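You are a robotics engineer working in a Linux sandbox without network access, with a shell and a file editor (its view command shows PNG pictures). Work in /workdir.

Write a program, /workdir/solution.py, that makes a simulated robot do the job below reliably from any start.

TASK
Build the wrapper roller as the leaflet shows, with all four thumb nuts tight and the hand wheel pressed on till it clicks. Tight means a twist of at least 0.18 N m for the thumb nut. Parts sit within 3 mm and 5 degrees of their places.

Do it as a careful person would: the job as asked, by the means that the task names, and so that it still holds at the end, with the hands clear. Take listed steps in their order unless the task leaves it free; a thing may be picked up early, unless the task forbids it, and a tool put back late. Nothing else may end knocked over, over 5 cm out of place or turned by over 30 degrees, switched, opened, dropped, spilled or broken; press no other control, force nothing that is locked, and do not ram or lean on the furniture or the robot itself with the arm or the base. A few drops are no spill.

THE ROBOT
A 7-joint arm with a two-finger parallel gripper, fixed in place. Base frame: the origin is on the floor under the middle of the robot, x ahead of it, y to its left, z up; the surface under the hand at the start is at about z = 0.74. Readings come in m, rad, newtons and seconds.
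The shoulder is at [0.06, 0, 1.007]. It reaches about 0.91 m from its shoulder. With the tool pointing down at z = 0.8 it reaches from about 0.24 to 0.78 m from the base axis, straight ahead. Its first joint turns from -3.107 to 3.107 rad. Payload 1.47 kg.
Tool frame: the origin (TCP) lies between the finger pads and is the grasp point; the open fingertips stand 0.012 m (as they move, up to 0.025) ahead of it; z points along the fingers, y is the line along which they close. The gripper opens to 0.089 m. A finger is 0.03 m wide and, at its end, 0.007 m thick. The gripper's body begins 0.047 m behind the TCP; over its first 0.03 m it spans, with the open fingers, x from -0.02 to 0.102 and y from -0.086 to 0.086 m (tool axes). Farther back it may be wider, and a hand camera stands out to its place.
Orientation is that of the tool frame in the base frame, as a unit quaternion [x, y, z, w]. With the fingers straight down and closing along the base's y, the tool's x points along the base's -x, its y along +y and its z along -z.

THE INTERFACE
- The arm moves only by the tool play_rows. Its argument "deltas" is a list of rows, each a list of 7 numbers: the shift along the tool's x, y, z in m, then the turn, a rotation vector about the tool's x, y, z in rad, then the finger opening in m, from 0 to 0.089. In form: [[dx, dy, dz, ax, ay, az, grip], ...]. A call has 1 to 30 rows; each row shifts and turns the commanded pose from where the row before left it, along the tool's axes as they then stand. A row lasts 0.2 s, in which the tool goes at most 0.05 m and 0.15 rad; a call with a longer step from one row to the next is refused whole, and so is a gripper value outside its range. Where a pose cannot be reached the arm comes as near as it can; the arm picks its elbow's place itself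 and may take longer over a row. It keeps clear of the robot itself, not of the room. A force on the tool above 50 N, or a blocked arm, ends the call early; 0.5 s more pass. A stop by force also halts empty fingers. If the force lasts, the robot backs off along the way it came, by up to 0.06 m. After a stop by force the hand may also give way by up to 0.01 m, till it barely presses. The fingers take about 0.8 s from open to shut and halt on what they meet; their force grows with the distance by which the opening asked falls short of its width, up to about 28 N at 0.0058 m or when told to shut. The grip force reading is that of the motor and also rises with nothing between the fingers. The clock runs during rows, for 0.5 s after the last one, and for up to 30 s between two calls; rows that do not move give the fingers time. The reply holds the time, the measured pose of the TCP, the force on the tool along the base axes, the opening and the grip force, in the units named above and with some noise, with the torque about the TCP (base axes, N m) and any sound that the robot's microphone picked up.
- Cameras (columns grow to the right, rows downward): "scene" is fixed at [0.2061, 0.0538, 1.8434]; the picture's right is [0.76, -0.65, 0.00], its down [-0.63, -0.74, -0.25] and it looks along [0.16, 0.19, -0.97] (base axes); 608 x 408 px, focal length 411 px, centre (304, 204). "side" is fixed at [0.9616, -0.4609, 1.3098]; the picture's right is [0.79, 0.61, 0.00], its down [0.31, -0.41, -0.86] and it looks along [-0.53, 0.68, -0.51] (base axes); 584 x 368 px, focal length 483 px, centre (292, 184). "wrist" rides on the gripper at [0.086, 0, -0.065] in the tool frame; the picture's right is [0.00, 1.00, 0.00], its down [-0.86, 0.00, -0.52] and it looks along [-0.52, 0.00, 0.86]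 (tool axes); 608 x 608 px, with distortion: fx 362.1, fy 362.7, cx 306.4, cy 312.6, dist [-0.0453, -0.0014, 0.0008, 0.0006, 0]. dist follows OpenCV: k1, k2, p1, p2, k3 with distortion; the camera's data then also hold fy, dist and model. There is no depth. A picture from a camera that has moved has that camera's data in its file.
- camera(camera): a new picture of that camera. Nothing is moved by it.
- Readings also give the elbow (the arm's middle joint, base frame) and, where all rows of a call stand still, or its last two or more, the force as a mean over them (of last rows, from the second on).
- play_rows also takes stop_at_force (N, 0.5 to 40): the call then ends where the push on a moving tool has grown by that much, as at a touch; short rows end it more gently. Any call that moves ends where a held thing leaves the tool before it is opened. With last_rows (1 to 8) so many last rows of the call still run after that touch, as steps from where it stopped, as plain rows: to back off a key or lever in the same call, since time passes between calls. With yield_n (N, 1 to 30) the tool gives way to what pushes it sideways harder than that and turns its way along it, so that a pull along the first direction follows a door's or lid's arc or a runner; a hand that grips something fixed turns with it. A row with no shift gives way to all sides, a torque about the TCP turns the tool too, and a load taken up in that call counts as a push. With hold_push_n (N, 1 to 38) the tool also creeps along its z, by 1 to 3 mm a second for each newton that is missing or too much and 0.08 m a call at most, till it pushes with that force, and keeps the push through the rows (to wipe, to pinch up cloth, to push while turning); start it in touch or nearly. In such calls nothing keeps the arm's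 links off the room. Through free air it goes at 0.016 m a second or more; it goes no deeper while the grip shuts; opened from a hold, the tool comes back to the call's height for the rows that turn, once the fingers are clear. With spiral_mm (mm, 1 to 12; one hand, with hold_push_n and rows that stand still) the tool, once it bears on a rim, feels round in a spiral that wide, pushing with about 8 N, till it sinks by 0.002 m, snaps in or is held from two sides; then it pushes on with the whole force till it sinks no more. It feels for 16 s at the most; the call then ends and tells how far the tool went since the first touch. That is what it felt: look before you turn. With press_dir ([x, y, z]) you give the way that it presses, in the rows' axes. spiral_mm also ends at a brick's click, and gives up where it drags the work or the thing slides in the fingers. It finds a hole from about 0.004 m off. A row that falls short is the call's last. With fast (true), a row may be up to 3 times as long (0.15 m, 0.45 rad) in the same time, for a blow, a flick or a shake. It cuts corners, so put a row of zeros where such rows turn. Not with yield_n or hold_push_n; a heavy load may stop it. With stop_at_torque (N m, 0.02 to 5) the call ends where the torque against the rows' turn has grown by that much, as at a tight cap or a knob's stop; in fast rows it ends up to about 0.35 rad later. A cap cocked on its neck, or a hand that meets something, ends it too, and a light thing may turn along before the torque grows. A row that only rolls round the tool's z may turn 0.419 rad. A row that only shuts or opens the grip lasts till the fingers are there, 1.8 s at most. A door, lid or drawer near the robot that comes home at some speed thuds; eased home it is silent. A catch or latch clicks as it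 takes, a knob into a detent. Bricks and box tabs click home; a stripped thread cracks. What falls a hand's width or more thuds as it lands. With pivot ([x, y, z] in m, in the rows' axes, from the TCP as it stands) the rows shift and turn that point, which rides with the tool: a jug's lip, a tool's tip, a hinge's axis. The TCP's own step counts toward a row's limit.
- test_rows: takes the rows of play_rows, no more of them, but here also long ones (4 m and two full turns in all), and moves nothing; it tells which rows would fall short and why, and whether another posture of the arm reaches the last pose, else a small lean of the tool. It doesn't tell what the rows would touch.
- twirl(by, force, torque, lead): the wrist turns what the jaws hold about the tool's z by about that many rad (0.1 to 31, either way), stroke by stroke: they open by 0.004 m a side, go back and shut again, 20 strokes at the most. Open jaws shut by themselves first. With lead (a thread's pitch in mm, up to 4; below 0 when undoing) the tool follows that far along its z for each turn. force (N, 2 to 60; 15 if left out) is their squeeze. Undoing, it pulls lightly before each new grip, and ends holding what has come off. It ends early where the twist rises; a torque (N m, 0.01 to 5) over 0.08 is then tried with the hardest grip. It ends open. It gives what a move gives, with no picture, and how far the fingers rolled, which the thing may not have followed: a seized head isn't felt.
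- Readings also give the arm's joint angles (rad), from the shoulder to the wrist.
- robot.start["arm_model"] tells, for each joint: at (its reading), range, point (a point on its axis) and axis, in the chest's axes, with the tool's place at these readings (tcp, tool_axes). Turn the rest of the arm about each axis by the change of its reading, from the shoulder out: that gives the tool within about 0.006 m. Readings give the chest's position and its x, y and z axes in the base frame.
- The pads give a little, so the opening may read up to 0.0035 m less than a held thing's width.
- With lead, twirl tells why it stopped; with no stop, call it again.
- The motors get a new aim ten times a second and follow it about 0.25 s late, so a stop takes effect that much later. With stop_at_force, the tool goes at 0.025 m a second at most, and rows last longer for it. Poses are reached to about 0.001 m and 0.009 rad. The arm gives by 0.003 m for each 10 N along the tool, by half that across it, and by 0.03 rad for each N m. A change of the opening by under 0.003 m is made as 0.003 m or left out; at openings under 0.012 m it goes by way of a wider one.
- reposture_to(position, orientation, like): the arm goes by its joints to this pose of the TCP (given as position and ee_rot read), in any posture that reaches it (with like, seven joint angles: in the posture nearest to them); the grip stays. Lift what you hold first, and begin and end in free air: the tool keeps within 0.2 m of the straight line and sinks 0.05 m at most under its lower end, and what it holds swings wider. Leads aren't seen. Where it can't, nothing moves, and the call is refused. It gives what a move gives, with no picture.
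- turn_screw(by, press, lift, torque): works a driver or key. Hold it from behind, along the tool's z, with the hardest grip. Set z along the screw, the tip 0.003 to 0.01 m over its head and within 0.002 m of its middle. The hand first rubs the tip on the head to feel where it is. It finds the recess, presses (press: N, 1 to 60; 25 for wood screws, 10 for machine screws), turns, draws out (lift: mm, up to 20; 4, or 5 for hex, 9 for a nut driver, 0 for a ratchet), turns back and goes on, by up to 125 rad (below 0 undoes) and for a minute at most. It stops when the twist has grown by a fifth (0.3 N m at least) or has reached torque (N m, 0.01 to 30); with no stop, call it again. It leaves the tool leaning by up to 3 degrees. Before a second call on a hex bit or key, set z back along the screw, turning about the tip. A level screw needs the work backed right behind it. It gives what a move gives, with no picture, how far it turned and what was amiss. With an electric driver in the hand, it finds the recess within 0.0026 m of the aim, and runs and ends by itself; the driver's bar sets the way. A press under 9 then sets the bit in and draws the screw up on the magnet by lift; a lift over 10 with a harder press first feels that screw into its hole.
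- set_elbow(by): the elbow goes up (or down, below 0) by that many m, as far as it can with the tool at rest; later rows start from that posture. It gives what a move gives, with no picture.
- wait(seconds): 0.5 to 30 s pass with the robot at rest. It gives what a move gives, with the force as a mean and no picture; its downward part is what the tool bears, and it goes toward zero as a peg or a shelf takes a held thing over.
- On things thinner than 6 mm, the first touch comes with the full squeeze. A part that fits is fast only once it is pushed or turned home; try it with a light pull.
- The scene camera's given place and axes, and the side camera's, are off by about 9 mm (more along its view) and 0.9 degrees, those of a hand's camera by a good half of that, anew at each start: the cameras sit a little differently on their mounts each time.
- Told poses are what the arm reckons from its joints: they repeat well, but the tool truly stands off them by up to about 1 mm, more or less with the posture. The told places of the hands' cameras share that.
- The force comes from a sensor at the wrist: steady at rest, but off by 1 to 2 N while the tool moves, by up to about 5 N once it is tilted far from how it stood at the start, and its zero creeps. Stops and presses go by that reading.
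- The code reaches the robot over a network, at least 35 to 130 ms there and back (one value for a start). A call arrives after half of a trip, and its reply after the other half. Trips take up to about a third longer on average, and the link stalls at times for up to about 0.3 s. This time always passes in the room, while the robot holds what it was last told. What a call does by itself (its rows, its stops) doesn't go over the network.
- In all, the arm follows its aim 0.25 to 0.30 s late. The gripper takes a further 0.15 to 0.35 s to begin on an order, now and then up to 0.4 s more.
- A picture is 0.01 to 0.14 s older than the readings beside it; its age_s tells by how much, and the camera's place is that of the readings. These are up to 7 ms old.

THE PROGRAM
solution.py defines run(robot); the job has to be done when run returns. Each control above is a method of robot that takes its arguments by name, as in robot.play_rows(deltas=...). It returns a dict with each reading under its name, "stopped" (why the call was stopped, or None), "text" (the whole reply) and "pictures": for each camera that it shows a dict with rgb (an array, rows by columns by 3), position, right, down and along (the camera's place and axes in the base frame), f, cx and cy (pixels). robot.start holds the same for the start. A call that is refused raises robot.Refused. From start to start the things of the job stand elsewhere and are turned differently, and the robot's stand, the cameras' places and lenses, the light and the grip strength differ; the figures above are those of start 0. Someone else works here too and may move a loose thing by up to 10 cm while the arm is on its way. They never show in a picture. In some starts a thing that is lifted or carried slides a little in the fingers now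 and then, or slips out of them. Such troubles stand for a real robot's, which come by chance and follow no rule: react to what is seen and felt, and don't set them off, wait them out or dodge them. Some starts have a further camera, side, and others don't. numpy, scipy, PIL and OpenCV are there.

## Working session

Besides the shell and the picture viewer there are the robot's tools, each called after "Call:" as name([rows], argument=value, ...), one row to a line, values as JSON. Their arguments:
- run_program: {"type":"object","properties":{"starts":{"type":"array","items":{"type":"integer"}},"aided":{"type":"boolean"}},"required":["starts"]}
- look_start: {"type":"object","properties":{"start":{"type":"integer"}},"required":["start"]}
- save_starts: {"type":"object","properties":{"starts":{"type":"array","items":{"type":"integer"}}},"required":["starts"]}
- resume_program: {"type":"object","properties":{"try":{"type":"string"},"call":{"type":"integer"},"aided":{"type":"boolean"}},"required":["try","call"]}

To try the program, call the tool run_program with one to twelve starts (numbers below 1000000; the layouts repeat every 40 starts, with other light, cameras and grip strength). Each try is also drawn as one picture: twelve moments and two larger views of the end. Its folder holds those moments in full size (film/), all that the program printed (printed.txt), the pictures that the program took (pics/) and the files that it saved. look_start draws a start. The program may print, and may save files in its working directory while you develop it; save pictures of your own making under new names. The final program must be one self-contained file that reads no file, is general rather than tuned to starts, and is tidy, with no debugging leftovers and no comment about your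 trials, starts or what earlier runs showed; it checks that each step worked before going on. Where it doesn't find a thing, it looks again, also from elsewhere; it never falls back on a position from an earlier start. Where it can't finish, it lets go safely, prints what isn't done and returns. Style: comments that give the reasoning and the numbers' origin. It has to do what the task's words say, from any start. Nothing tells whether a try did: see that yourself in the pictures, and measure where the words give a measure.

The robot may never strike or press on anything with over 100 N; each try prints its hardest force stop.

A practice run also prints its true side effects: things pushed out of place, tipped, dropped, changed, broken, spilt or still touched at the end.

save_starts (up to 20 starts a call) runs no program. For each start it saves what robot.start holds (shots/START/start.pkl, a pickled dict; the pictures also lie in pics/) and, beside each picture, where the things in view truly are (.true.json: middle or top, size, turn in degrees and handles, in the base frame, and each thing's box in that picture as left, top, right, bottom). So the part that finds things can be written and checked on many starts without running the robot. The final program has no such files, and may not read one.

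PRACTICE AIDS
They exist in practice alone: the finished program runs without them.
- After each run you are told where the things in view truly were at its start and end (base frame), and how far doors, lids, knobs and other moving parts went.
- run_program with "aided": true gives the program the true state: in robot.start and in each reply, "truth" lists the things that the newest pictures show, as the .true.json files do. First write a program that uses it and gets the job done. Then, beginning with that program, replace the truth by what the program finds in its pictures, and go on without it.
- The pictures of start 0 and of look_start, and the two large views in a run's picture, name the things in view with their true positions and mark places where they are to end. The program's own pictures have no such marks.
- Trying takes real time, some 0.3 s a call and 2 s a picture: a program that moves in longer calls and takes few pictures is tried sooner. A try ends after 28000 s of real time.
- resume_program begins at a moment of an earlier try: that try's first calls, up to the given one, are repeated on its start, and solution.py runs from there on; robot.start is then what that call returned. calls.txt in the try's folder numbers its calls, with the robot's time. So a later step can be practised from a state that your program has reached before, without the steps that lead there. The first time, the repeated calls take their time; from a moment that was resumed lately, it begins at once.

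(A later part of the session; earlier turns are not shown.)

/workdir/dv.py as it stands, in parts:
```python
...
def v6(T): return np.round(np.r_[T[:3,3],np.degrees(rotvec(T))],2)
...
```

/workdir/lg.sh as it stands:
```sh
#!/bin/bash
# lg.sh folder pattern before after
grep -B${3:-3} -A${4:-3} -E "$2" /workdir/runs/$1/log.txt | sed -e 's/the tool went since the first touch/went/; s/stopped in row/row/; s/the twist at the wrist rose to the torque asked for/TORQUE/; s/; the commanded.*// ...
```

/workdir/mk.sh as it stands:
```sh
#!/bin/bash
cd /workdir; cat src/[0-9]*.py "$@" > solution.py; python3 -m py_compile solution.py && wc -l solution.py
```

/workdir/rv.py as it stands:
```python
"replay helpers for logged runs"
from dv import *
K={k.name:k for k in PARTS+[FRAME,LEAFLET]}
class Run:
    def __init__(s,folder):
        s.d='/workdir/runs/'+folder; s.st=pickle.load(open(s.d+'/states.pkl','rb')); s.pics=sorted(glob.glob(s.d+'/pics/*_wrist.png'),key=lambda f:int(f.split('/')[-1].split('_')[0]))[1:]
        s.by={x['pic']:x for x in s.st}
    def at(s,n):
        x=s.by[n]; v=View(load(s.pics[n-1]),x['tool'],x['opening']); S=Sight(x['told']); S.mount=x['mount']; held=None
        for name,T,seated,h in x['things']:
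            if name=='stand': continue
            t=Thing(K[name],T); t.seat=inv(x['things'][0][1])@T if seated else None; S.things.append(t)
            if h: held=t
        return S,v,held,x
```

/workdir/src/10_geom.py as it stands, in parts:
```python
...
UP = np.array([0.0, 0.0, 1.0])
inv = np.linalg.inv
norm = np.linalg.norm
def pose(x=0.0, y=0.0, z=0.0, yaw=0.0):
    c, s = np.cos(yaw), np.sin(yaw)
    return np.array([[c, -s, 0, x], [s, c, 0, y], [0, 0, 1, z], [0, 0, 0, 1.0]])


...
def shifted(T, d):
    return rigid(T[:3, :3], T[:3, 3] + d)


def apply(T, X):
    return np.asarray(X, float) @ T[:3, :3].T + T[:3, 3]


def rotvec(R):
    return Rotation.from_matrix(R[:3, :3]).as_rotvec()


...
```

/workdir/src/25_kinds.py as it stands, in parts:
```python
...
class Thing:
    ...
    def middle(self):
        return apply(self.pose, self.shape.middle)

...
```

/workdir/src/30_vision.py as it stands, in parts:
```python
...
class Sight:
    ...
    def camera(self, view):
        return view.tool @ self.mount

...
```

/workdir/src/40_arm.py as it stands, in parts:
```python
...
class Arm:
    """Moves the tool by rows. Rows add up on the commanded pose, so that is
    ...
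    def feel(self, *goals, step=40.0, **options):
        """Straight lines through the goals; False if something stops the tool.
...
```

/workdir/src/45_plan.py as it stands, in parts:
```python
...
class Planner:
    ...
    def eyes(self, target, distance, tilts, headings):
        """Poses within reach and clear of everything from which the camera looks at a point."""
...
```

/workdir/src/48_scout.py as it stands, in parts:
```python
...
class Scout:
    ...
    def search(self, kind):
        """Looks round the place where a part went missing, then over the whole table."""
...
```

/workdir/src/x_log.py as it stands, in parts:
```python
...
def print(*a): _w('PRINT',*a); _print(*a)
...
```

Call:
run_program(starts=[17,9,0,1], aided=true)

```text
start 17: the program ran to its end; ended at 3115 s after 1692 calls; force stops 0; side effects: none; picture: runs/023_start17/film.png
truly, at the start (base frame, m): red roller frame middle [0.662, 0.334, 0.809], turned -43.0 degrees; brass bearing middle [0.241, 0.51, 0.749], turned -18.0 degrees; brass bearing middle [0.225, 0.439, 0.749], turned -158.0 degrees; white bearing middle [0.364, 0.439, 0.755], turned -43.0 degrees; white bearing middle [0.427, 0.392, 0.755], turned -134.0 degrees; black bearing middle [0.325, 0.339, 0.754], turned -158.0 degrees; black bearing middle [0.489, 0.316, 0.754], turned 46.0 degrees; drive roller middle [0.427, 0.554, 0.761], turned -52.0 degrees; upper roller middle [0.468, 0.599, 0.761], turned -52.0 degrees; steel yoke middle [0.273, 0.391, 0.75], turned -26.0 degrees; steel yoke middle [0.617, 0.028, 0.75], turned -109.0 degrees; feed table middle [0.87, 0.121, 0.777], turned -119.0 degrees; teal gear guard middle [0.585, 0.197, 0.79], turned -95.0 degrees; thumb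 nut middle [0.752, 0.153, 0.749], turned 65.0 degrees; thumb nut middle [0.521, 0.12, 0.749], turned -11.0 degrees; thumb nut middle [0.476, 0.241, 0.749], turned -167.0 degrees
truly, at the end (base frame, m): red roller frame middle [0.627, 0.295, 0.809], turned -42.0 degrees; brass bearing middle [0.691, 0.225, 0.789], turned -42.0 degrees; brass bearing middle [0.565, 0.339, 0.789], turned 138.0 degrees; white bearing middle [0.565, 0.339, 0.813], turned -42.0 degrees; white bearing middle [0.691, 0.224, 0.813], turned 138.0 degrees; black bearing middle [0.565, 0.339, 0.843], turned 138.0 degrees; black bearing middle [0.691, 0.224, 0.843], turned 138.0 degrees; drive roller middle [0.632, 0.277, 0.797], turned 48.0 degrees; upper roller middle [0.626, 0.283, 0.828], turned -90.0 degrees; steel yoke middle [0.566, 0.338, 0.868], turned -42.0 degrees; steel yoke middle [0.692, 0.224, 0.868], turned -42.0 degrees; feed table middle [0.663, 0.32, 0.791], turned 138.0 degrees; teal gear guard middle [0.545, 0.358, 0.804], turned -42.0 degrees; thumb nut middle [0.71, 0.245, 0.875], turned -2.0 degrees; thumb nut middle [0.547, 0.318, 0.875], turned -14.0 degrees; thumb nut middle [0.584, 0.36, 0.875], turned -173.0 degrees
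Setback: the frame was not at its place
Setback: the fingers missed the brass bearing
Setback: the brass bearing was not at its place
The wrapper roller is built.

start 9: the program ran to its end; ended at 2706 s after 1502 calls; force stops 0; side effects: none; picture: runs/023_start9/film.png
truly, at the start (base frame, m): red roller frame middle [0.576, 0.384, 0.809], turned 136.0 degrees; brass bearing middle [0.433, 0.371, 0.749], turned 154.0 degrees; brass bearing middle [0.279, 0.517, 0.749], turned 121.0 degrees; white bearing middle [0.16, 0.654, 0.755], turned -90.0 degrees; white bearing middle [0.344, 0.499, 0.755], turned 123.0 degrees; black bearing middle [0.492, 0.539, 0.754], turned -155.0 degrees; black bearing middle [0.328, 0.364, 0.754], turned 170.0 degrees; drive roller middle [0.297, 0.648, 0.761], turned -43.0 degrees; upper roller middle [0.331, 0.699, 0.761], turned -43.0 degrees; steel yoke middle [0.148, 0.724, 0.75], turned -59.0 degrees; steel yoke middle [0.251, 0.454, 0.75], turned 73.0 degrees; feed table middle [0.792, 0.204, 0.777], turned 19.0 degrees; teal gear guard middle [0.373, 0.259, 0.79], turned -121.0 degrees; thumb nut middle [0.511, 0.191, 0.749], turned 111.0 degrees; thumb nut middle [0.442, 0.59, 0.749], turned -10.0 degrees; thumb nut middle [0.423, 0.531, 0.749], turned 52.0 degrees
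truly, at the end (base frame, m): red roller frame middle [0.577, 0.382, 0.809], turned 138.0 degrees; brass bearing middle [0.512, 0.453, 0.789], turned -42.0 degrees; brass bearing middle [0.639, 0.338, 0.789], turned 138.0 degrees; white bearing middle [0.639, 0.339, 0.813], turned -42.0 degrees; white bearing middle [0.512, 0.453, 0.813], turned 138.0 degrees; black bearing middle [0.512, 0.453, 0.843], turned 138.0 degrees; black bearing middle [0.639, 0.338, 0.843], turned 138.0 degrees; drive roller middle [0.571, 0.4, 0.797], turned 47.0 degrees; upper roller middle [0.579, 0.392, 0.828], turned 48.0 degrees; steel yoke middle [0.638, 0.339, 0.868], turned -42.0 degrees; steel yoke middle [0.511, 0.453, 0.868], turned 138.0 degrees; feed table middle [0.541, 0.357, 0.791], turned -42.0 degrees; teal gear guard middle [0.659, 0.32, 0.804], turned 138.0 degrees; thumb nut middle [0.657, 0.359, 0.875], turned 99.0 degrees; thumb nut middle [0.493, 0.431, 0.875], turned -94.0 degrees; thumb nut middle [0.619, 0.318, 0.875], turned 7.0 degrees
Setback: a thumb nut did not come tight
Setback: the hand wheel did not go home
The wrapper roller is built.

start 0: the program ran to its end; ended at 2478 s after 1284 calls; force stops 0; side effects: none; picture: runs/023_start0/film.png
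truly, at the start (base frame, m): red roller frame middle [0.515, 0.214, 0.809], turned -45.0 degrees; brass bearing middle [0.09, 0.395, 0.749], turned 128.0 degrees; brass bearing middle [0.333, 0.293, 0.749], turned -104.0 degrees; white bearing middle [0.393, 0.192, 0.755], turned -147.0 degrees; white bearing middle [0.153, 0.535, 0.755], turned 20.0 degrees; black bearing middle [0.267, 0.259, 0.754], turned -114.0 degrees; black bearing middle [0.33, 0.209, 0.754], turned -1.0 degrees; drive roller middle [0.349, 0.414, 0.761], turned -59.0 degrees; upper roller middle [0.394, 0.454, 0.761], turned -59.0 degrees; steel yoke middle [0.201, 0.438, 0.75], turned -113.0 degrees; steel yoke middle [0.482, 0.104, 0.75], turned 50.0 degrees; feed table middle [0.761, 0.016, 0.777], turned -168.0 degrees; teal gear guard middle [0.409, 0.072, 0.79], turned -151.0 degrees; thumb nut middle [0.586, 0.034, 0.749], turned 35.0 degrees; thumb nut middle [0.374, 0.139, 0.749], turned -157.0 degrees; thumb nut middle [0.7, 0.169, 0.749], turned 179.0 degrees
truly, at the end (base frame, m): red roller frame middle [0.515, 0.214, 0.809], turned -45.0 degrees; brass bearing middle [0.456, 0.261, 0.789], turned 135.0 degrees; brass bearing middle [0.576, 0.14, 0.789], turned -45.0 degrees; white bearing middle [0.456, 0.261, 0.813], turned -45.0 degrees; white bearing middle [0.576, 0.14, 0.813], turned -45.0 degrees; black bearing middle [0.576, 0.14, 0.843], turned -45.0 degrees; black bearing middle [0.456, 0.261, 0.843], turned -45.0 degrees; drive roller middle [0.52, 0.196, 0.797], turned -136.0 degrees; upper roller middle [0.513, 0.203, 0.828], turned -135.0 degrees; steel yoke middle [0.457, 0.26, 0.868], turned 135.0 degrees; steel yoke middle [0.576, 0.141, 0.868],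 turned 135.0 degrees; feed table middle [0.553, 0.237, 0.791], turned 135.0 degrees; teal gear guard middle [0.437, 0.281, 0.804], turned -46.0 degrees; thumb nut middle [0.556, 0.121, 0.875], turned 27.0 degrees; thumb nut middle [0.476, 0.28, 0.875], turned -173.0 degrees; thumb nut middle [0.596, 0.16, 0.875], turned -177.0 degrees
Setback: a part slipped out of the fingers
The wrapper roller is built.

start 1: the program ran to its end; ended at 912 s after 514 calls; force stops 0; side effects: none; picture: runs/023_start1/film.png
truly, at the start (base frame, m): red roller frame middle [0.514, -0.244, 0.809], turned -91.0 degrees; brass bearing middle [0.406, -0.185, 0.749], turned 20.0 degrees; brass bearing middle [0.295, -0.245, 0.749], turned -37.0 degrees; white bearing middle [0.433, -0.042, 0.755], turned -75.0 degrees; white bearing middle [0.454, 0.148, 0.755], turned 150.0 degrees; black bearing middle [0.364, -0.245, 0.754], turned 165.0 degrees; black bearing middle [0.376, 0.025, 0.754], turned 108.0 degrees; drive roller middle [0.553, 0.054, 0.761], turned -94.0 degrees; upper roller middle [0.614, 0.061, 0.761], turned -94.0 degrees; steel yoke middle [0.313, -0.183, 0.75], turned 110.0 degrees; steel yoke middle [0.447, 0.043, 0.75], turned 140.0 degrees; feed table middle [0.557, -0.46, 0.777], turned 79.0 degrees; teal gear guard middle [0.466, -0.515, 0.79], turned -79.0 degrees; thumb nut middle [0.622, -0.314, 0.749], turned -27.0 degrees; thumb nut middle [0.368, -0.117, 0.749], turned 51.0 degrees; thumb nut middle [0.411, -0.414, 0.749], turned -89.0 degrees
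truly, at the end (base frame, m): red roller frame middle [0.512, -0.242, 0.809], turned -89.0 degrees; brass bearing middle [0.467, -0.408, 0.75], turned -109.0 degrees; brass bearing middle [0.502, -0.168, 0.789], turned -89.0 degrees; white bearing middle [0.433, -0.042, 0.755], turned -75.0 degrees; white bearing middle [0.454, 0.148, 0.755], turned 150.0 degrees; black bearing middle [0.364, -0.245, 0.754], turned 165.0 degrees; black bearing middle [0.376, 0.025, 0.754], turned 108.0 degrees; drive roller middle [0.553, 0.054, 0.761], turned -94.0 degrees; upper roller middle [0.614, 0.061, 0.761], turned -94.0 degrees; steel yoke middle [0.313, -0.183, 0.75], turned 110.0 degrees; steel yoke middle [0.447, 0.043, 0.75], turned 140.0 degrees; feed table middle [0.557, -0.46, 0.777], turned 79.0 degrees; teal gear guard middle [0.466, -0.517, 0.79], turned -83.0 degrees; thumb nut middle [0.622, -0.314, 0.749], turned -27.0 degrees; thumb nut middle [0.368, -0.117, 0.749], turned 51.0 degrees; thumb nut middle [0.461, -0.492, 0.749], turned -64.0 degrees
Setback: a part slipped out of the fingers
Setback: the brass bearing was not at its place
Setback: the brass bearing was not at its place
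Setback: the brass bearing was not at its place
Setback: the brass bearing was not at its place
Setback: the brass bearing was not at its place
Setback: the brass bearing was not at its place
Setback: the brass bearing was not at its place
Setback: the brass bearing was not at its place
Setback: the brass bearing was not at its place
Setback: the brass bearing was not at its place
Setback: the brass bearing was not at its place
Setback: the brass bearing was not at its place
Setback: the brass bearing was not at its place
Setback: the brass bearing was not at its place
Setback: the brass bearing was not at its place
Setback: the brass bearing was not at its place
Setback: the brass bearing was not at its place
Setback: the brass bearing was not at its place
Stopped: the brass bearing could not be built in. Not done: brass bearing, drive roller, white bearing, white bearing, upper roller, black bearing, black bearing, gear guard, yoke, yoke, thumb nut, thumb nut, thumb nut, thumb nut, feed table, hand wheel.
```

```bash
cd /workdir; W=190 ./lg.sh 023_start1 "slipped" 4 22; echo; W=190 ./lg.sh 023_start17 "DRAW" 1 14; echo; grep -h -E "INSPECT" runs/023_start{0,9,17}/log.txt | awk '{$1=$2=""; print}' | sed 's/.*INSPECT//' | sort -k2,2 -s | cut -c1-70 | paste - - | column -t | cut -c1-170 | tr -s ' '
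```

```text
t 247 c153 TAKE brass(339 -344 749 up -0.00 -0.00 1.00) final hold w21 c0.0 lean 0
t 276 c167     aim   p28 0.63 true [0.1 0.8 -0.0]
t 279 c169     shut [87.9 -162.6 34.6] F[0.3 0.4 0.3] T[-0.06 0.05 0.01] o20.8 q7 1.5 
t 280 c171     stop [90.4 -147.3 202.9] F[0.1 0.4 0.4] T[-0.05 -0.01 0.01] o0.0 q7 1.2 heard: thud | row 6: the held thing left the tool
t 282 c171 PRINT Setback: a part slipped out of the fingers
t 282 c171 LOSE brass(355 -347 917 up -0.00 -0.00 1.00) p28 0.63 true [-2.9 -15.2 -167.9]
t 306 c189 STOCK p32 gone ['thumb(463 -426 749 up -0.00 0.00 1.00)' 'thumb(413 -414 749 up -0.00 -0.00 1.00)'] unsure ['brass(467 -408 750 up 1.00 -0.00 0.00)true [-0.3 0.4 -0.3]' 'thumb(504
t 306 c189 LOSE brass(467 -408 750 up 1.00 -0.00 0.00) p32 0.00 true [-0.3 0.4 -0.3]
t 306 c189 PRINT Setback: the brass bearing was not at its place
t 349 c207 STOCK p36 gone [] unsure ['thumb(504 -495 749 up -0.00 -0.00 1.00)true [-2.5 -42.6 0.2]' 'thumb(461 -492 749 up -0.00 -0.00 1.00)true [-0.2 -0.2 0.2]' 'brass(466 -409 750 up 1.00 
t 349 c207 LOSE brass(466 -409 750 up 1.00 0.00 0.00) p36 0.00 true [-0.6 0.7 -0.3]
t 349 c207 PRINT Setback: the brass bearing was not at its place
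t 385 c227 STOCK p40 gone [] unsure ['thumb(504 -495 749 up -0.00 -0.00 1.00)true [-2.5 -42.6 0.2]' 'thumb(461 -492 749 up -0.00 -0.00 1.00)true [-0.2 -0.3 0.2]' 'brass(466 -409 750 up 1.00 
t 385 c227 LOSE brass(466 -409 750 up 1.00 0.00 0.00) p40 0.00 true [-0.7 0.7 -0.3]
t 385 c227 PRINT Setback: the brass bearing was not at its place
t 419 c246 STOCK p44 gone [] unsure ['thumb(504 -495 749 up -0.00 -0.00 1.00)true [-2.4 -42.7 0.2]' 'thumb(461 -492 749 up -0.00 0.00 1.00)true [-0.2 -0.3 0.2]' 'brass(466 -409 750 up 1.00 0
t 419 c246 LOSE brass(466 -409 750 up 1.00 0.00 -0.00) p44 0.00 true [-0.6 0.5 -0.3]
t 419 c246 PRINT Setback: the brass bearing was not at its place
t 454 c266 STOCK p48 gone [] unsure ['thumb(504 -495 749 up -0.00 -0.00 1.00)true [-2.4 -42.6 0.2]' 'thumb(461 -492 749 up -0.00 0.00 1.00)true [-0.2 -0.3 0.2]' 'brass(466 -409 750 up 1.00 0
t 454 c266 LOSE brass(466 -409 750 up 1.00 0.00 -0.00) p48 0.00 true [-0.7 0.6 -0.3]
t 454 c266 PRINT Setback: the brass bearing was not at its place
t 488 c285 STOCK p52 gone [] unsure ['thumb(504 -495 749 up -0.00 -0.00 1.00)true [-2.4 -42.6 0.1]' 'thumb(461 -492 749 up -0.00 -0.00 1.00)true [-0.1 -0.2 0.2]' 'brass(466 -409 750 up 1.00 
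t 488 c285 LOSE brass(466 -409 750 up 1.00 0.00 0.00) p52 0.00 true [-0.6 0.5 -0.3]
t 488 c285 PRINT Setback: the brass bearing was not at its place
t 522 c304 STOCK p56 gone [] unsure ['thumb(504 -495 749 up -0.00 -0.00 1.00)true [-2.5 -42.6 0.1]' 'thumb(461 -492 749 up -0.00 0.00 1.00)true [-0.2 -0.3 0.1]' 'brass(466 -409 750 up 1.00 0
t 522 c304 LOSE brass(466 -409 750 up 1.00 0.00 0.00) p56 0.00 true [-0.7 0.5 -0.3]
t 522 c304 PRINT Setback: the brass bearing was not at its place

t  99 c 72 survey: frame [663.6 320.3 740.0 | -0.0 0.0 -43.3] mount [-1.5 1.8 -0.0 | -0.0 -0.0 0.2] strangers 1954 lacking [] leaflet True
t  99 c 72 DRAW_FRAME_IN
t  99 c 72 TAKE black(489 316 754 up 0.00 0.00 1.00) RELAY hold w21 c0.0 lean 0
t 146 c 86     aim   p17 0.59 true [-0.2 -0.1 -0.0]
t 150 c 88     shut [-123.8 -122.7 42.1] F[-0.3 0.3 -0.2] T[-0.04 -0.04 0.01] o20.7 q7 1.4 
t 151 c 89 SET_DOWN
t 156 c 93     load  p18 [-0.3 -0.4 -0.2 | 0.0 -0.4 -0.1] 0.59 0.68 o20.7 true [-0.2 -0.4 -0.4]
t 159 c 95     stop [-167.6 -208.2 42.2] F[0.0 0.6 0.2] T[-0.08 0.02 0.02] o20.7 q7 -0.1 row 4: TOUCH
t 161 c 95     short 0.4
t 164 c 97 DRAW_FRAME_IN
t 173 c102     frame p19 [0.2 -1.0 -0.3 | 0.0 -0.0 0.3] 0.77
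t 215 c130 PRINT Setback: the frame was not at its place
t 220 c131 DRAW_FRAME_IN
t 230 c137     frame p24 [0.3 -1.7 -0.2 | 0.0 0.0 0.0] 0.77
t 251 c152     frame p25 [-0.4 1.4 0.0 | -0.0 0.0 0.5] 0.75
t 251 c152 DRAW_FRAME_IN
t 255 c156     frame p26 [-0.0 -0.6 -0.0 | 0.0 -0.0 0.0] 0.76
t 275 c171     frame p27 [-0.5 -0.4 -0.1 | -0.0 0.0 0.2] 0.77
t 275 c171 DRAW_FRAME_IN
t 278 c175     frame p28 [0.1 -0.8 0.1 | 0.0 -0.0 -0.2] 0.78
t 298 c190     frame p29 [-0.0 0.1 -0.1 | -0.0 0.0 0.3] 0.74
t 298 c190 DRAW_FRAME_IN
t 301 c194     frame p30 [-0.1 -0.5 0.2 | 0.0 -0.0 0.0] 0.77
t 321 c209     frame p31 [-0.2 -0.1 -0.1 | -0.0 0.0 0.2] 0.74
t 321 c209 DRAW_FRAME_IN
t 324 c213     frame p32 [0.3 -0.4 0.1 | 0.0 -0.0 0.0] 0.76
t 339 c223     frame p33 [-0.1 -1.0 0.2 | 0.0 0.0 0.0] 0.74
t 339 c223 DRAW_FRAME_IN
t 343 c227     frame p34 [0.1 -0.2 -0.1 | 0.0 -0.0 -0.0] 0.77
t 358 c237     frame p35 [-0.2 -1.1 0.1 | -0.0 0.0 0.1] 0.72
t 358 c237 TAKE brass(240 509 749 up 0.00 0.00 1.00) final hold w21 c0.0 lean 0
t 377 c251     aim   p36 0.66 true [-0.4 0.9 -0.0]
t 380 c253     shut [-438.8 -86.2 35.3] F[0.0 0.3 0.2] T[-0.06 0.02 0.02] o0.0 q7 0.1 
t 380 c253 PRINT Setback: the fingers missed the brass bearing
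t 420 c280 LOSE brass(239 505 750 up 1.00 0.00 -0.00) p41 0.02 true [32.9 -58.9 -1.3]
t 420 c280 PRINT Setback: the brass bearing was not at its place
t 462 c301 STOCK p45 gone [] unsure ['black(400 282 754 up 0.00 0.00 1.00)true [-1.8 1.1 -0.0]' 'brass(314 493 749 up -0.00 0.00 1.00)true [-0.2 0.4 -0.0]']
t 507 c323 EXAMINE p50 brass(314 493 749 up -0.00 0.00 1.00) 0.73 0.73 0.73 true [-0.6 -0.1 -0.2]
t 507 c323 TAKE brass(225 439 749 up -0.00 0.00 1.00) final hold w21 c0.0 lean 0
t 541 c339     aim   p51 0.64 true [-0.4 0.0 -0.1]
t 544 c341     shut [-403.2 -147.8 35.1] F[0.7 0.3 0.3] T[-0.06 0.12 0.02] o20.7 q7 -0.7 
t 552 c346     frame p52 [-0.4 1.9 0.2 | -0.0 -0.0 -0.0] 0.83
--
t 587 c368 INSPECT p54 brass n1 off 0.4 0.55 0.25 true [0.3 -0.4 0.4]
t 587 c368 DRAW_FRAME_IN
t 600 c375     frame p55 [0.6 -2.3 0.4 | 0.0 -0.0 -0.0] 0.78
t 620 c390     frame p56 [-0.6 -0.5 -0.2 | -0.0 0.0 0.0] 0.79
t 620 c390 TAKE brass(314 493 749 up -0.00 0.00 1.00) final hold w21 c0.0 lean 0
t 640 c405     aim   p57 0.64 true [-0.4 0.3 -0.2]
t 643 c407     shut [-373.1 -50.3 34.8] F[0.5 0.3 0.2] T[-0.07 0.08 0.02] o20.7 q7 -0.1 
t 651 c412     frame p58 [-0.1 2.1 0.2 | -0.0 -0.0 -0.0] 0.83
t 651 c412     load  p58 [-0.1 -0.3 0.0 | 0.0 -0.4 -0.1] 0.60 0.63 o20.7 true [0.1 -1.2 -0.2]
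t 656 c415     frame p59 [0.2 0.1 -0.0 | 0.0 -0.0 -0.0] 0.79
t 656 c415     load  p59 [-0.1 -0.3 -0.0 | 0.0 -0.4 -0.1] 0.56 0.58 o20.7 true [0.0 -0.7 0.1]
t 666 c424     stop [84.8 -4.1 147.3] F[-0.2 -1.0 -0.1] T[-0.08 0.11 0.01] o20.7 q7 -0.6 row 5: TOUCH
t 668 c424     short 72.4
t 708 c434     frame p60 [0.9 -2.2 -0.2 | 0.0 0.0 -0.5] 0.58
t 708 c434 INSPECT p60 brass n1 off 1.3 0.44 0.33 true [0.5 -2.4 0.2]
t 708 c434 TAKE drive(427 553 761 up -0.00 0.00 1.00) final hold w30 c0.0 lean 4
bash: column: command not found
```

```bash
cd /workdir; W=200 ./lg.sh 023_start9 "did not come" 24 12; echo; W=200 ./lg.sh 023_start9 "did not go" 18 22
```

```text
t1688 c972     load  p85 [-0.3 0.1 -0.3 | -0.0 -0.1 -0.0] 0.40 0.55 o26.5 true [-1.8 172.0 17.2]
t1698 c982     stop [84.5 -29.3 163.8] F[-1.2 -4.4 1.1] T[0.09 -0.19 0.05] o26.5 q7 -0.1 row 3: TOUCH
t1699 c982     short 0.2
t1711 c990     frame p86 [0.1 -0.5 -0.4 | 0.0 0.0 -0.6] 0.68
t1711 c990 INSPECT p86 thumb n1 off 0.3 0.68 0.68 true [-170.7 -1.1 -5.5]
t1728 c1004     stop [84.3 -27.9 163.7] F[-0.1 -0.8 0.7] T[0.11 -0.03 0.04] o39.3 q7 0.1 fingers rolled: 12.566 | strokes: 6
t1782 c1007     stop [84.4 -27.5 163.6] F[-0.3 -0.7 0.8] T[0.1 -0.04 0.04] o39.3 q7 0.1 fingers rolled: 12.566 | strokes: 6
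t1843 c1017     stop [84.9 -27.4 162.4] F[-0.1 -0.9 1.4] T[0.11 -0.02 0.05] o39.3 q7 0.1 fingers rolled: 12.566 | strokes: 6
t1902 c1027     stop [84.7 -27.1 164.5] F[-0.3 -1.1 1.0] T[0.15 -0.04 0.05] o39.3 q7 0.4 fingers rolled: 0.175 | strokes: 2 | stopped: TORQUE
t1928 c1039     shut [84.8 -28.3 157.9] F[-2.7 -3.3 1.2] T[0.12 -0.09 -0.01] o26.9 q7 -0.2 
t1949 c1061     torque [0.05 0.05 0.04 0.05 0.08 0.14 0.16 0.22 0.2 0.24 0.23 0.29 0.23 0.3] False
t1958 c1071     stop [84.5 -27.1 165.6] F[-0.2 -0.8 1.0] T[0.11 -0.03 0.04] o40.3 q7 0.2 fingers rolled: 0.017 | strokes: 2 | stopped: TORQUE
t1977 c1076     shut [84.5 -28.1 158.4] F[-0.2 -0.6 1.3] T[0.1 0.09 0.09] o26.9 q7 -0.2 
t1998 c1098     torque [0.03 0.24 0.18 0.15 0.18 0.15 0.07 0.1 0.2 0.2 0.29] False
t2007 c1108     stop [84.4 -27.9 166.3] F[-0.2 -1.0 0.8] T[0.13 -0.02 0.04] o40.3 q7 0.2 fingers rolled: 0.017 | strokes: 2 | stopped: TORQUE
t2032 c1120     shut [84.8 -27.6 157.5] F[-1.1 -1.9 1.3] T[0.08 -0.16 0.03] o26.9 q7 -0.2 
t2054 c1142     torque [0.05 0.05 0.04 0.05 0.17 0.2 0.22 0.11 0.12 0.09 0.0 0.16 0.19 0.3] False
t2062 c1152     stop [84.6 -28.1 166.3] F[-0.3 -0.8 1.0] T[0.11 -0.03 0.05] o40.3 q7 0.2 fingers rolled: 0.017 | strokes: 2 | stopped: TORQUE
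t2088 c1164     shut [85.0 -27.6 158.4] F[-0.8 -1.1 1.7] T[0.15 -0.2 0.01] o26.9 q7 -0.2 
t2109 c1186     torque [0.05 0.06 0.05 0.05 0.3 0.15 0.14 0.23 0.15 0.14 0.05 0.08 0.16 0.16] False
t2111 c1189     stop [85.3 -28.0 168.6] F[-0.3 -1.1 1.3] T[0.14 -0.03 0.05] o0.0 q7 0.1 fingers rolled: 0.0 | strokes: 0 | stopped: the grip shut on nothing
t2124 c1200     stop [84.5 -28.0 166.0] F[-0.3 -1.0 0.9] T[0.13 -0.05 0.04] o40.3 q7 0.2 fingers rolled: 0.017 | strokes: 2 | stopped: TORQUE
t2150 c1212     shut [84.8 -27.7 157.6] F[-2.4 -2.4 0.9] T[0.1 -0.1 0.0] o26.5 q7 -0.2 
t2171 c1234     torque [0.04 0.04 0.05 0.04 0.19 0.24 0.2 0.21 0.16 0.2 0.16 0.07 0.18 0.27] False
t2171 c1234 PRINT Setback: a thumb nut did not come tight
t2182 c1242     frame p87 [-1.5 -0.4 0.1 | -0.0 -0.0 0.6] 0.70
t2189 c1247     frame p88 [1.2 -0.6 -0.3 | -0.0 0.0 0.0] 0.76
t2194 c1251     frame p89 [-0.1 0.2 0.1 | 0.0 -0.0 -0.0] 0.80
t2194 c1251 INSPECT p89 thumb n3 off 3.4 0.57 0.26 true [-170.5 0.6 -2.0]
t2200 c1257     stop [84.7 -28.1 164.7] F[-0.6 -1.1 0.7] T[0.15 -0.09 0.04] o40.3 q7 0.2 fingers rolled: 0.017 | strokes: 2 | stopped: TORQUE
t2226 c1269     shut [84.8 -28.2 157.3] F[-0.8 -1.4 1.2] T[0.19 -0.0 0.08] o26.5 q7 -0.2 
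t2230 c1273     torque [0.03 0.04 0.04 0.04 0.33] True
t2236 c1279     frame p90 [0.2 0.6 0.4 | 0.0 0.0 0.5] 0.74
t2236 c1279 INSPECT p90 thumb n1 off 2.2 0.64 0.21 true [-171.0 0.6 0.2]
t2236 c1279 TAKE thumb(441 589 749 up 0.00 -0.00 1.00) final hold w26 c0.0 lean 0
t2254 c1294     aim   p91 0.78 true [-0.8 -0.2 0.2]
t2258 c1296     shut [229.7 -56.7 31.4] F[0.1 -1.1 0.9] T[0.14 0.03 0.04] o26.0 q7 -0.7 

t2579 c1422     load  p98 [0.1 0.4 0.0 | -0.0 -0.4 -0.1] 0.80 0.81 o52.1 true [-0.1 1.3 0.1]
t2584 c1425     frame p99 [-0.4 -0.2 0.3 | -0.0 0.0 0.0] 0.83
t2584 c1425     load  p99 [0.0 0.4 -0.0 | -0.0 -0.4 -0.1] 0.80 0.81 o52.1 true [0.2 1.9 0.4]
t2596 c1435     stop [3.1 52.9 108.2] F[0.3 1.3 -0.4] T[0.16 0.03 -0.0] o52.1 q7 1.7 row 3: TOUCH
t2597 c1435     short 21.3
t2597 c1436     stop [3.1 55.1 87.4] F[1.1 -1.0 0.3] T[0.13 0.09 0.01] o52.1 q7 1.7 went: [-0.0008 -0.0008 -0.0169] | row 3: it sank and bears again or is held from two sides
t2612 c1443     frame p100 [0.2 -1.1 0.1 | -0.0 0.0 0.3] 0.75
t2612 c1443 INSPECT p100 feed  n1 off 0.1 0.69 0.42 true [-0.7 0.3 -0.1]
t2612 c1443 TAKE hand (609 171 772 up 0.00 -0.00 1.00) final hold w56 c2.7 lean 6
t2626 c1450     aim   p101 0.67 
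t2630 c1452     shut [-170.8 146.6 45.8] F[-0.1 -1.4 0.6] T[0.21 0.04 0.06] o55.6 q7 1.0 
t2651 c1460     frame p102 [1.0 -0.1 -0.2 | 0.0 0.0 -0.1] 0.71
t2651 c1460     load  p102 [-0.3 0.2 -0.4 | 0.0 -0.2 -0.1] 0.47 0.59 o55.6 
t2656 c1463     frame p103 [-0.4 0.2 0.2 | 0.0 -0.0 0.0] 0.48
t2656 c1463     load  p103 [-0.3 0.2 -0.3 | 0.0 -0.2 -0.1] 0.46 0.58 o55.6 
t2668 c1473     short -0.6
t2669 c1474     short -0.7
t2670 c1475     short -0.7
t2672 c1476 PRINT Setback: the hand wheel did not go home
t2678 c1481     frame p104 [0.5 -0.1 -0.1 | 0.0 0.0 0.0] 0.71
t2678 c1481     load  p104 [-0.3 0.2 -0.4 | 0.0 -0.2 -0.1] 0.46 0.56 o55.6 
t2684 c1484     frame p105 [-0.6 0.1 0.1 | -0.0 -0.0 -0.0] 0.53
t2684 c1484     load  p105 [-0.3 0.2 -0.3 | 0.0 -0.2 -0.1] 0.46 0.58 o55.6 
t2694 c1494     stop [120.0 -0.1 70.3] F[2.5 -0.5 0.5] T[0.2 0.19 0.02] o55.6 q7 -1.5 heard: snap
t2696 c1494     short -1.6
t2705 c1501     frame p106 [-1.0 0.8 -0.1 | -0.0 0.0 -0.0] 0.71
t2705 c1501 INSPECT p106 hand  n1 off 0.8 0.71 0.71 
t2705 c1501 PRINT The wrapper roller is built.
t2706 c1502 END cpu 185
```

```bash
cd /workdir; cat > st.py <<'EOF'
import sys,re,glob,collections
d=collections.defaultdict(list)
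fs=[f for a in sys.argv[2:] for f in sorted(glob.glob('/workdir/runs/%s*/log.txt'%a))]
for f in fs:
    k=None
    for l in open(f):
        m=re.search(r'TAKE (\w+)',l)
        if m: k=m.group(1)
        m=re.search(r'INSPECT p\d+ (\w+) +n(\d) off (\S+) (\S+) (\S+)',l)
        if m and 'i' in sys.argv[1]: d['i '+m.group(1)].append('%s/%s/%s%s'%(m.group(3),m.group(4)[1:],m.group(5)[1:],'' if m.group(2)=='1' else 'n'+m.group(2)))
        m=re.search(r'load +p\d+ \[(\S+) (\S+) (\S+) \| \S+ (\S+) \S+\] (\S+) (\S+) o\S+ ?(true \[(\S+), (\S+), (\S+)\])?',l)
        if m and 'l' in sys.argv[1] and m.group(7) and abs(float(m.group(8)))<20 and abs(float(m.group(9)))<20: d['l '+k].append('%.1f,%.1f>%s,%s'%(float(m.group(1)),float(m.group(3)),m.group(8),m.group(10)))
        m=re.search(r'short (\S+)',l)
        if m and 's' in sys.argv[1]: d['s '+k].append('%.0f'%float(m.group(1)))
        m=re.search(r'aim +p\d+ (\S+)',l)
        if m and 'a' in sys.argv[1]: d['a '+k].append(m.group(1)[1:])
        m=re.search(r'frame p\d+ .*\] (\S+)',l)
        if m and 'f' in sys.argv[1] and float(m.group(1))<.6: d['f '+str(k)].append(m.group(1)[1:])
for k in sorted(d): print(k,' '.join(d[k] if k[0]!='l' else d[k][1::2]))
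EOF
python3 st.py ilsaf 023; sed -n 72,135p runs/023_start17/calls.txt | cut -c1-150 | tail -36 | head -24
```

```text
a black .66 .68 .59 .60 .68 .68 .72
a brass .61 .67 .61 .63 .74 .63 .66 .64 .64 .57 .68
a drive .77 .74 .67
a feed .86 .78 .80 .82
a gear .85 .86 .84
a hand .65 .58 .67
a thumb .80 .80 .80 .80 .80 .83 .70 .79 .75 .78 .76 .78
a upper .77 .68 .71
a white .69 .72 .73 .76 .77 .75
a yoke .72 .72 .70 .70 .71 .63
f brass .58
f hand .48 .53
i black 0.3/.72/.52 0.1/.77/.57 0.5/.71/.53 0.2/.78/.56 0.4/.65/.64 0.1/.67/.31
i brass 0.7/.63/.63 0.4/.64/.32 0.1/.60/.10 0.4/.55/.25 1.3/.44/.33 0.1/.62/.23 0.1/.59/.37
i drive 0.4/.77/.77 1.8/.76/.75 1.7/.75/.74
i feed 0.3/.78/.35 0.9/.83/.74 0.1/.69/.42
i gear 0.8/.84/.83 0.7/.84/.83 0.4/.81/.56
i hand 1.5/.72/.69 1.3/.63/.62 0.8/.71/.71
i thumb 0.1/.69/.68 0.7/.70/.69 0.7/.64/.63 0.5/.76/.76 0.4/.75/.75 0.4/.70/.67 0.5/.71/.72 0.8/.69/.69 0.4/.75/.75 0.2/.81/.81 0.9/.67/.67 0.7/.67/.68 0.1/.81/.81 0.7/.75/.74 1.5/.74/.73 1.5/.72/.71 0.4/.75/.20 0.5/.73/.22 0.4/.60/.60 0.2/.70/.69 0.3/.68/.68 3.4/.57/.26n3 2.2/.64/.21 0.7/.72/.72 0.6/.64/.63n2
i upper 0.3/.69/.70 0.8/.66/.66 0.6/.66/.54
i white 0.5/.64/.31 0.1/.66/.40 0.2/.69/.32 0.6/.65/.33 0.4/.62/.37 0.5/.63/.45
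i yoke 0.3/.71/.71 0.3/.63/.63 0.8/.69/.64 2.3/.64/.22 0.8/.57/.25 0.1/.67/.67
l black 0.1,-0.1>1.8,-0.8 0.3,0.2>1.6,-0.5 -0.1,0.1>0.1,-0.3 -0.2,-0.1>0.2,0.1 -0.5,-0.4>-0.6,-1.1 -0.7,-0.4>-0.8,0.1
l brass 0.5,0.5>0.8,0.8 0.4,0.4>1.0,0.9 0.7,0.6>1.8,0.3 -0.2,0.0>0.1,-0.1 -0.1,0.0>0.1,-0.2 0.0,0.1>-0.4,-0.6 0.0,0.1>0.2,0.3
l drive -0.3,-0.3>-0.5,0.6 0.0,0.0>-0.9,0.8 0.3,0.1>-0.1,-0.8
l feed 1.0,0.0>1.7,1.0 -0.1,-0.3>-0.3,0.1 0.1,0.0>-0.1,0.1
l gear 0.4,0.4>0.5,-0.4 0.5,0.4>2.0,-0.3 -0.3,-0.5>-0.2,-0.5
l thumb -0.1,0.0>0.8,-0.7 0.1,0.2>0.9,-0.1 -0.1,-0.1>0.7,-0.5 -0.3,-0.3>-0.0,-0.5 -0.1,-0.0>-0.3,-0.0 0.3,0.3>1.2,0.5 0.1,0.2>-0.5,0.2 -0.3,-0.2>-1.2,-0.3 -0.4,-0.4>-1.7,-0.1
l upper -0.3,-0.5>-0.3,-0.2 -0.3,0.0>-0.5,1.2 0.1,-0.2>-0.4,1.5
l white 0.3,-0.0>1.3,-1.1 0.3,0.1>0.8,-0.2 0.1,-0.0>1.4,-0.5 0.3,0.4>0.4,0.8 0.5,0.4>0.2,0.4 -0.1,0.1>-0.4,-0.1
l yoke -0.2,-0.2>0.2,0.7 0.4,0.4>0.9,1.3 0.1,0.2>0.1,0.3 -0.4,-0.3>-0.5,-0.2 -0.3,-0.2>-0.6,-0.4 0.1,0.1>-0.2,-0.4
s black -1 -1 0 -1 -0 0 0
s brass 0 1 6 -0 1 72 1 0
s drive 1 1 0
s feed 17 -1 18 21
s gear -0 -0 0
s hand 0 -0 -1 -1 -1 -2
s thumb -0 -1 -0 -0 -0 -0 -0 0 -0 0 0 1
s upper 1 1 2
s white -0 0 56 60 0 59
s yoke 1 0 0 -0 -0 0
100 171.5 s play_rows
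101 172.6 s wait
102 172.8 s camera
103 176.2 s play_rows
104 177.4 s wait
105 178.2 s play_rows
106 179.4 s wait
107 180.3 s play_rows
108 181.5 s wait
109 182.3 s play_rows
110 183.5 s wait
111 185.1 s play_rows
112 190.0 s play_rows
113 191.8 s play_rows
114 194.0 s play_rows
115 195.2 s wait
116 195.3 s camera
117 199.4 s play_rows
118 200.6 s reposture_to
119 201.5 s play_rows
120 202.6 s wait
121 202.7 s camera
122 206.2 s play_rows
123 207.1 s play_rows
```

```bash
cd /workdir; export OMP_NUM_THREADS=1 OPENBLAS_NUM_THREADS=1; python3 - <<'EOF'
from rv import *
r=Run('023_start17'); F0=r.by[19]['things'][0][1]
for n in list(range(19,37))+[55,56]:
    x=r.by[n]; t=[k for k in x['truth'] if 'frame' in k['name']]
    tr=np.round(apply(inv(F0),1e3*np.array(t[0]['centre']))-[-10,8.6,69],1) if t else None
    print(n,v6(inv(F0)@x['things'][0][1])[[0,1,5]],tr,t and t[0]['yaw'],np.round(apply(inv(F0),x['tool'][:3,3])))
r=Run('023_start1'); S,v,h,x=r.at(36)
st=[s['strangers'] for s in r.st if s['strangers'] is not None][-1]
P=Planner(S); P.strangers=st
m=np.array([467,-408,750.]); print([(t.kind.name,np.round(t.middle())) for t in S.things if norm(t.middle()-m)<160], cKDTree(st).query(m))
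for d in (155,190,230):
  print(d,[(h,[t for t in (20,10,0,-10,-20,-30) if next(P.eyes(m,d,[t],[h]),None) is not None]) for h in (320,250,180,110,40)])
ims=[cv2.resize(r.at(n)[1].rgb[:,:,::-1].astype(np.uint8),(450,450)) for n in (33,34,35,36)]
cv2.imwrite('v/a.png',np.vstack([np.hstack(ims[:2]),np.hstack(ims[2:])]))
EOF
```

```text
19 [ 0. -0.  0.] [-0.6  0.3  0. ] -43.0 [ -4.  90. 118.]
20 [  0.39 -46.15   0.27] [ -1.2 -20.9  -0. ] -42.0 [ -5.  41. 119.]
21 [ -0.31 -46.74   0.36] [ -1.2 -20.9  -0. ] -42.0 [-50. -13. 298.]
22 [ -0.31 -46.74   0.36] [ -1.2 -20.9  -0. ] -42.0 [  8.   6. 298.]
23 [ -0.31 -46.74   0.36] [ -1.2 -20.9  -0. ] -42.0 [ 36. -48. 298.]
24 [ -0.82 -21.45   1.34] [ -1.2 -20.9  -0. ] -42.0 [ -7.  69. 119.]
25 [ -0.02 -41.13   1.36] [ -1.1 -38.6  -0. ] -42.0 [ -5.  39. 119.]
26 [ -0.48 -39.71   1.87] [ -1.1 -38.6  -0. ] -42.0 [ -7.  50. 120.]
27 [ -0.29 -46.28   1.88] [ -1.3 -45.7  -0. ] -41.0 [ -6.  36. 118.]
28 [ -0.77 -46.71   2.11] [ -1.3 -45.7  -0. ] -41.0 [ -8.  44. 118.]
29 [ -0.69 -47.5    1.95] [ -2.  -46.4  -0. ] -41.0 [ -7.  37. 119.]
30 [ -0.72 -47.36   2.27] [ -2.  -46.4  -0. ] -41.0 [ -9.  43. 119.]
31 [ -0.78 -47.91   2.27] [ -1.3 -47.1  -0. ] -41.0 [ -8.  36. 119.]
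32 [ -0.95 -48.03   2.48] [ -1.3 -47.1  -0. ] -41.0 [ -8.  43. 119.]
33 [ -0.64 -48.4    2.49] [ -2.  -47.8  -0. ] -41.0 [-10.  43. 122.]
34 [ -0.73 -49.38   2.52] [ -2.  -47.8  -0. ] -41.0 [ -8.  42. 119.]
35 [ -0.61 -49.61   2.47] [ -2.1 -49.2  -0. ] -41.0 [-10.  41. 123.]
36 [ -0.8  -50.73   2.55] [ -2.1 -49.2  -0. ] -41.0 [-435. -156.  125.]
55 [ -1.46 -48.43   2.52] [ -2.1 -49.2  -0. ] -41.0 [-10.  43. 119.]
56 [ -0.72 -50.68   2.51] [ -2.1 -49.2  -0. ] -41.0 [-11.  42. 123.]
[('feed table', array([ 557., -460.,  777.])), ('gear guard', array([ 466., -517.,  790.])), ('thumb nut', array([ 504., -495.,  749.])), ('thumb nut', array([ 461., -492.,  749.]))] (234.23315447555052, 3)
155 [(320, []), (250, []), (180, []), (110, []), (40, [])]
190 [(320, [-10, -20]), (250, [-20]), (180, []), (110, [10, 0, -10]), (40, [])]
230 [(320, [-10, -20]), (250, [-20, -30]), (180, [10, 0, -10]), (110, [10, 0, -10, -20]), (40, [20, 10])]
```

View /workdir/v/a.png

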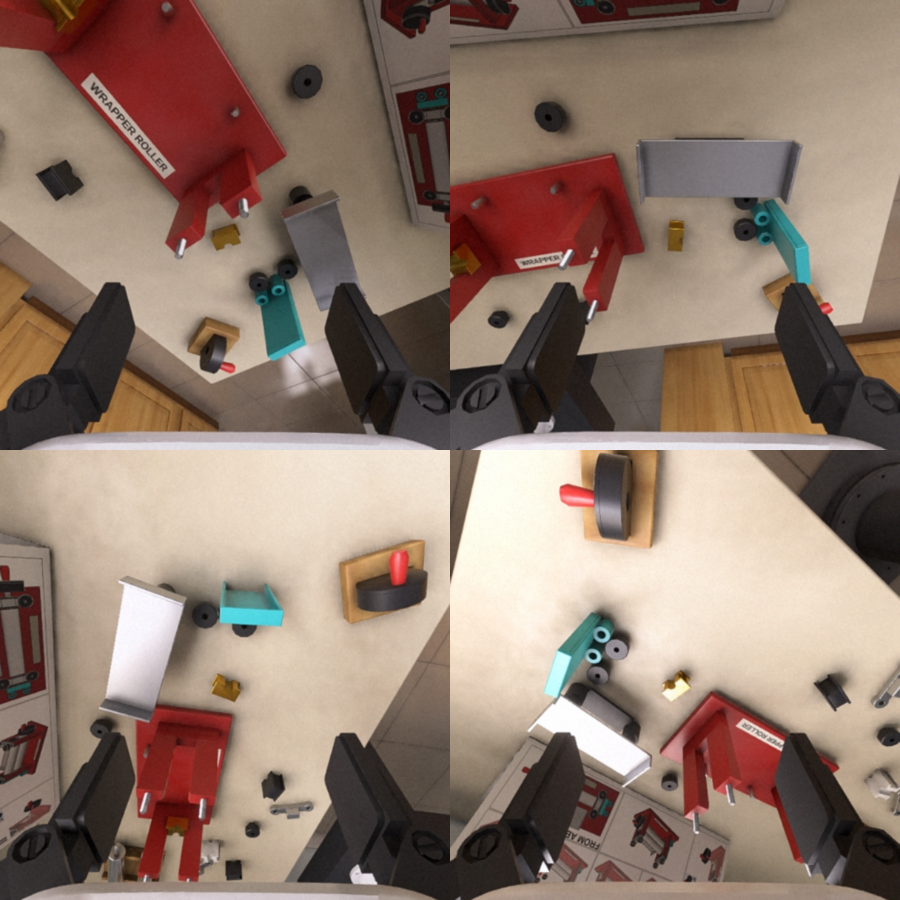

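```bash
cd /workdir; cat > src/x_exp.py <<'EOF'

def run(robot):
    arm=Arm(robot); arm.grip=50
    way=-np.array([np.sin(np.radians(43.3)),np.cos(np.radians(43.3)),0]); p0=arm.pose[:3,3].copy()
    print(np.round(p0,1),np.round(arm.pose[:3,2],2),np.round(arm.pose[:3,0],2))
    for i in range(10):
        arm.feel(shifted(arm.aim,6*way),step=3.1,stop_at_force=35)
        f=np.array(arm.reply['wrist_force']); d=arm.pose[:3,3]-p0
        r=robot.camera(camera='wrist'); t=[k for k in r['truth'] if 'frame' in k['name']][0]
        print(i,'%.1f z%.1f'%(d@way,d[2]),'F %.1f %.1f'%(f@way,f[2]),arm.reply['stopped'],t['centre'])
EOF
./mk.sh src/x_exp.py
```

```text
1745 solution.py
```

Call:
resume_program(try="023_start17", call=111, aided=true)

```text
start 17: the program ran to its end; ended at 197 s after 20 calls; force stops 0; side effects: roller frame is still touched; picture: runs/024_start17/film.png
truly, at the start (base frame, m): red roller frame middle [0.662, 0.334, 0.809], turned -43.0 degrees; brass bearing middle [0.241, 0.51, 0.749], turned -18.0 degrees; brass bearing middle [0.225, 0.439, 0.749], turned -158.0 degrees; white bearing middle [0.364, 0.439, 0.755], turned -43.0 degrees; white bearing middle [0.427, 0.392, 0.755], turned -134.0 degrees; black bearing middle [0.325, 0.339, 0.754], turned -158.0 degrees; black bearing middle [0.489, 0.316, 0.754], turned 46.0 degrees; drive roller middle [0.427, 0.554, 0.761], turned -52.0 degrees; upper roller middle [0.468, 0.599, 0.761], turned -52.0 degrees; steel yoke middle [0.273, 0.391, 0.75], turned -26.0 degrees; steel yoke middle [0.617, 0.028, 0.75], turned -109.0 degrees; feed table middle [0.87, 0.121, 0.777], turned -119.0 degrees; teal gear guard middle [0.585, 0.197, 0.79], turned -95.0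 degrees; thumb nut middle [0.752, 0.153, 0.749], turned 65.0 degrees; thumb nut middle [0.521, 0.12, 0.749], turned -11.0 degrees; thumb nut middle [0.476, 0.241, 0.749], turned -167.0 degrees
truly, at the end (base frame, m): red roller frame middle [0.648, 0.32, 0.809], turned -42.0 degrees; brass bearing middle [0.241, 0.51, 0.749], turned -18.0 degrees; brass bearing middle [0.225, 0.439, 0.749], turned -158.0 degrees; white bearing middle [0.364, 0.439, 0.755], turned -43.0 degrees; white bearing middle [0.427, 0.392, 0.755], turned -134.0 degrees; black bearing middle [0.325, 0.339, 0.754], turned -158.0 degrees; black bearing middle [0.399, 0.284, 0.754], turned 137.0 degrees; drive roller middle [0.427, 0.554, 0.761], turned -52.0 degrees; upper roller middle [0.468, 0.599, 0.761], turned -52.0 degrees; steel yoke middle [0.273, 0.391, 0.75], turned -26.0 degrees; steel yoke middle [0.617, 0.028, 0.75], turned -109.0 degrees; feed table middle [0.87, 0.121, 0.777], turned -119.0 degrees; teal gear guard middle [0.585, 0.197, 0.79], turned -95.0 degrees; thumb nut middle [0.752, 0.153, 0.749], turned 65.0 degrees; thumb nut middle [0.521, 0.12, 0.749], turned -11.0 degrees; thumb nut middle [0.476, 0.241, 0.749], turned -167.0 degrees
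[721.  390.  769.9] [ 0.24  0.25 -0.94] [0.64 0.69 0.34]
0 6.2 z-0.5 F -0.0 -0.3 None [0.662, 0.334, 0.809]
1 8.2 z0.5 F -8.0 -1.1 None [0.662, 0.334, 0.809]
2 11.1 z3.1 F -15.0 -1.0 None [0.661, 0.333, 0.809]
3 15.5 z5.0 F -17.2 -0.4 None [0.659, 0.33, 0.809]
4 20.7 z7.2 F -17.7 1.2 None [0.656, 0.327, 0.809]
5 25.3 z8.8 F -20.7 0.8 None [0.653, 0.324, 0.809]
6 30.0 z10.3 F -18.9 3.2 None [0.65, 0.321, 0.809]
7 42.2 z10.6 F -5.9 7.7 None [0.65, 0.321, 0.809]
8 45.4 z10.5 F -13.8 5.9 None [0.65, 0.321, 0.809]
9 55.1 z10.2 F -4.9 8.7 None [0.648, 0.32, 0.809]
```

```bash
cd /workdir; cat > src/x_exp.py <<'EOF'

def run(robot):
    arm=Arm(robot); arm.grip=50
    way=-np.array([np.sin(np.radians(43.3)),np.cos(np.radians(43.3)),0]); p0=arm.pose.copy()
    def show():
        f=np.array(arm.reply['wrist_force']); d=(arm.pose-p0)[:3,3]
        r=robot.camera(camera='wrist'); t=[k for k in r['truth'] if 'frame' in k['name']][0]
        print('%.1f z%.1f'%(d@way,d[2]),'F %.1f %.1f'%(f@way,f[2]),arm.reply['stopped'],'fr %.1f'%((np.array(t['centre'])-[.662,.334,.809])@way*1e3),np.round(np.degrees(rotvec(inv(p0)@arm.pose)),1))
    for i in range(16):
        d=(arm.pose-p0)[:3,3]
        if d@way>56: break
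        arm.feel(shifted(arm.aim,5*way-0.7*d[2]*UP),step=3.1,stop_at_force=30); show()
    arm.feel(shifted(arm.aim,-15*way+15*UP),step=3.1); show()
    arm.feel(shifted(arm.aim,30*UP),step=10); show()
EOF
./mk.sh src/x_exp.py
```

```text
1749 solution.py
```

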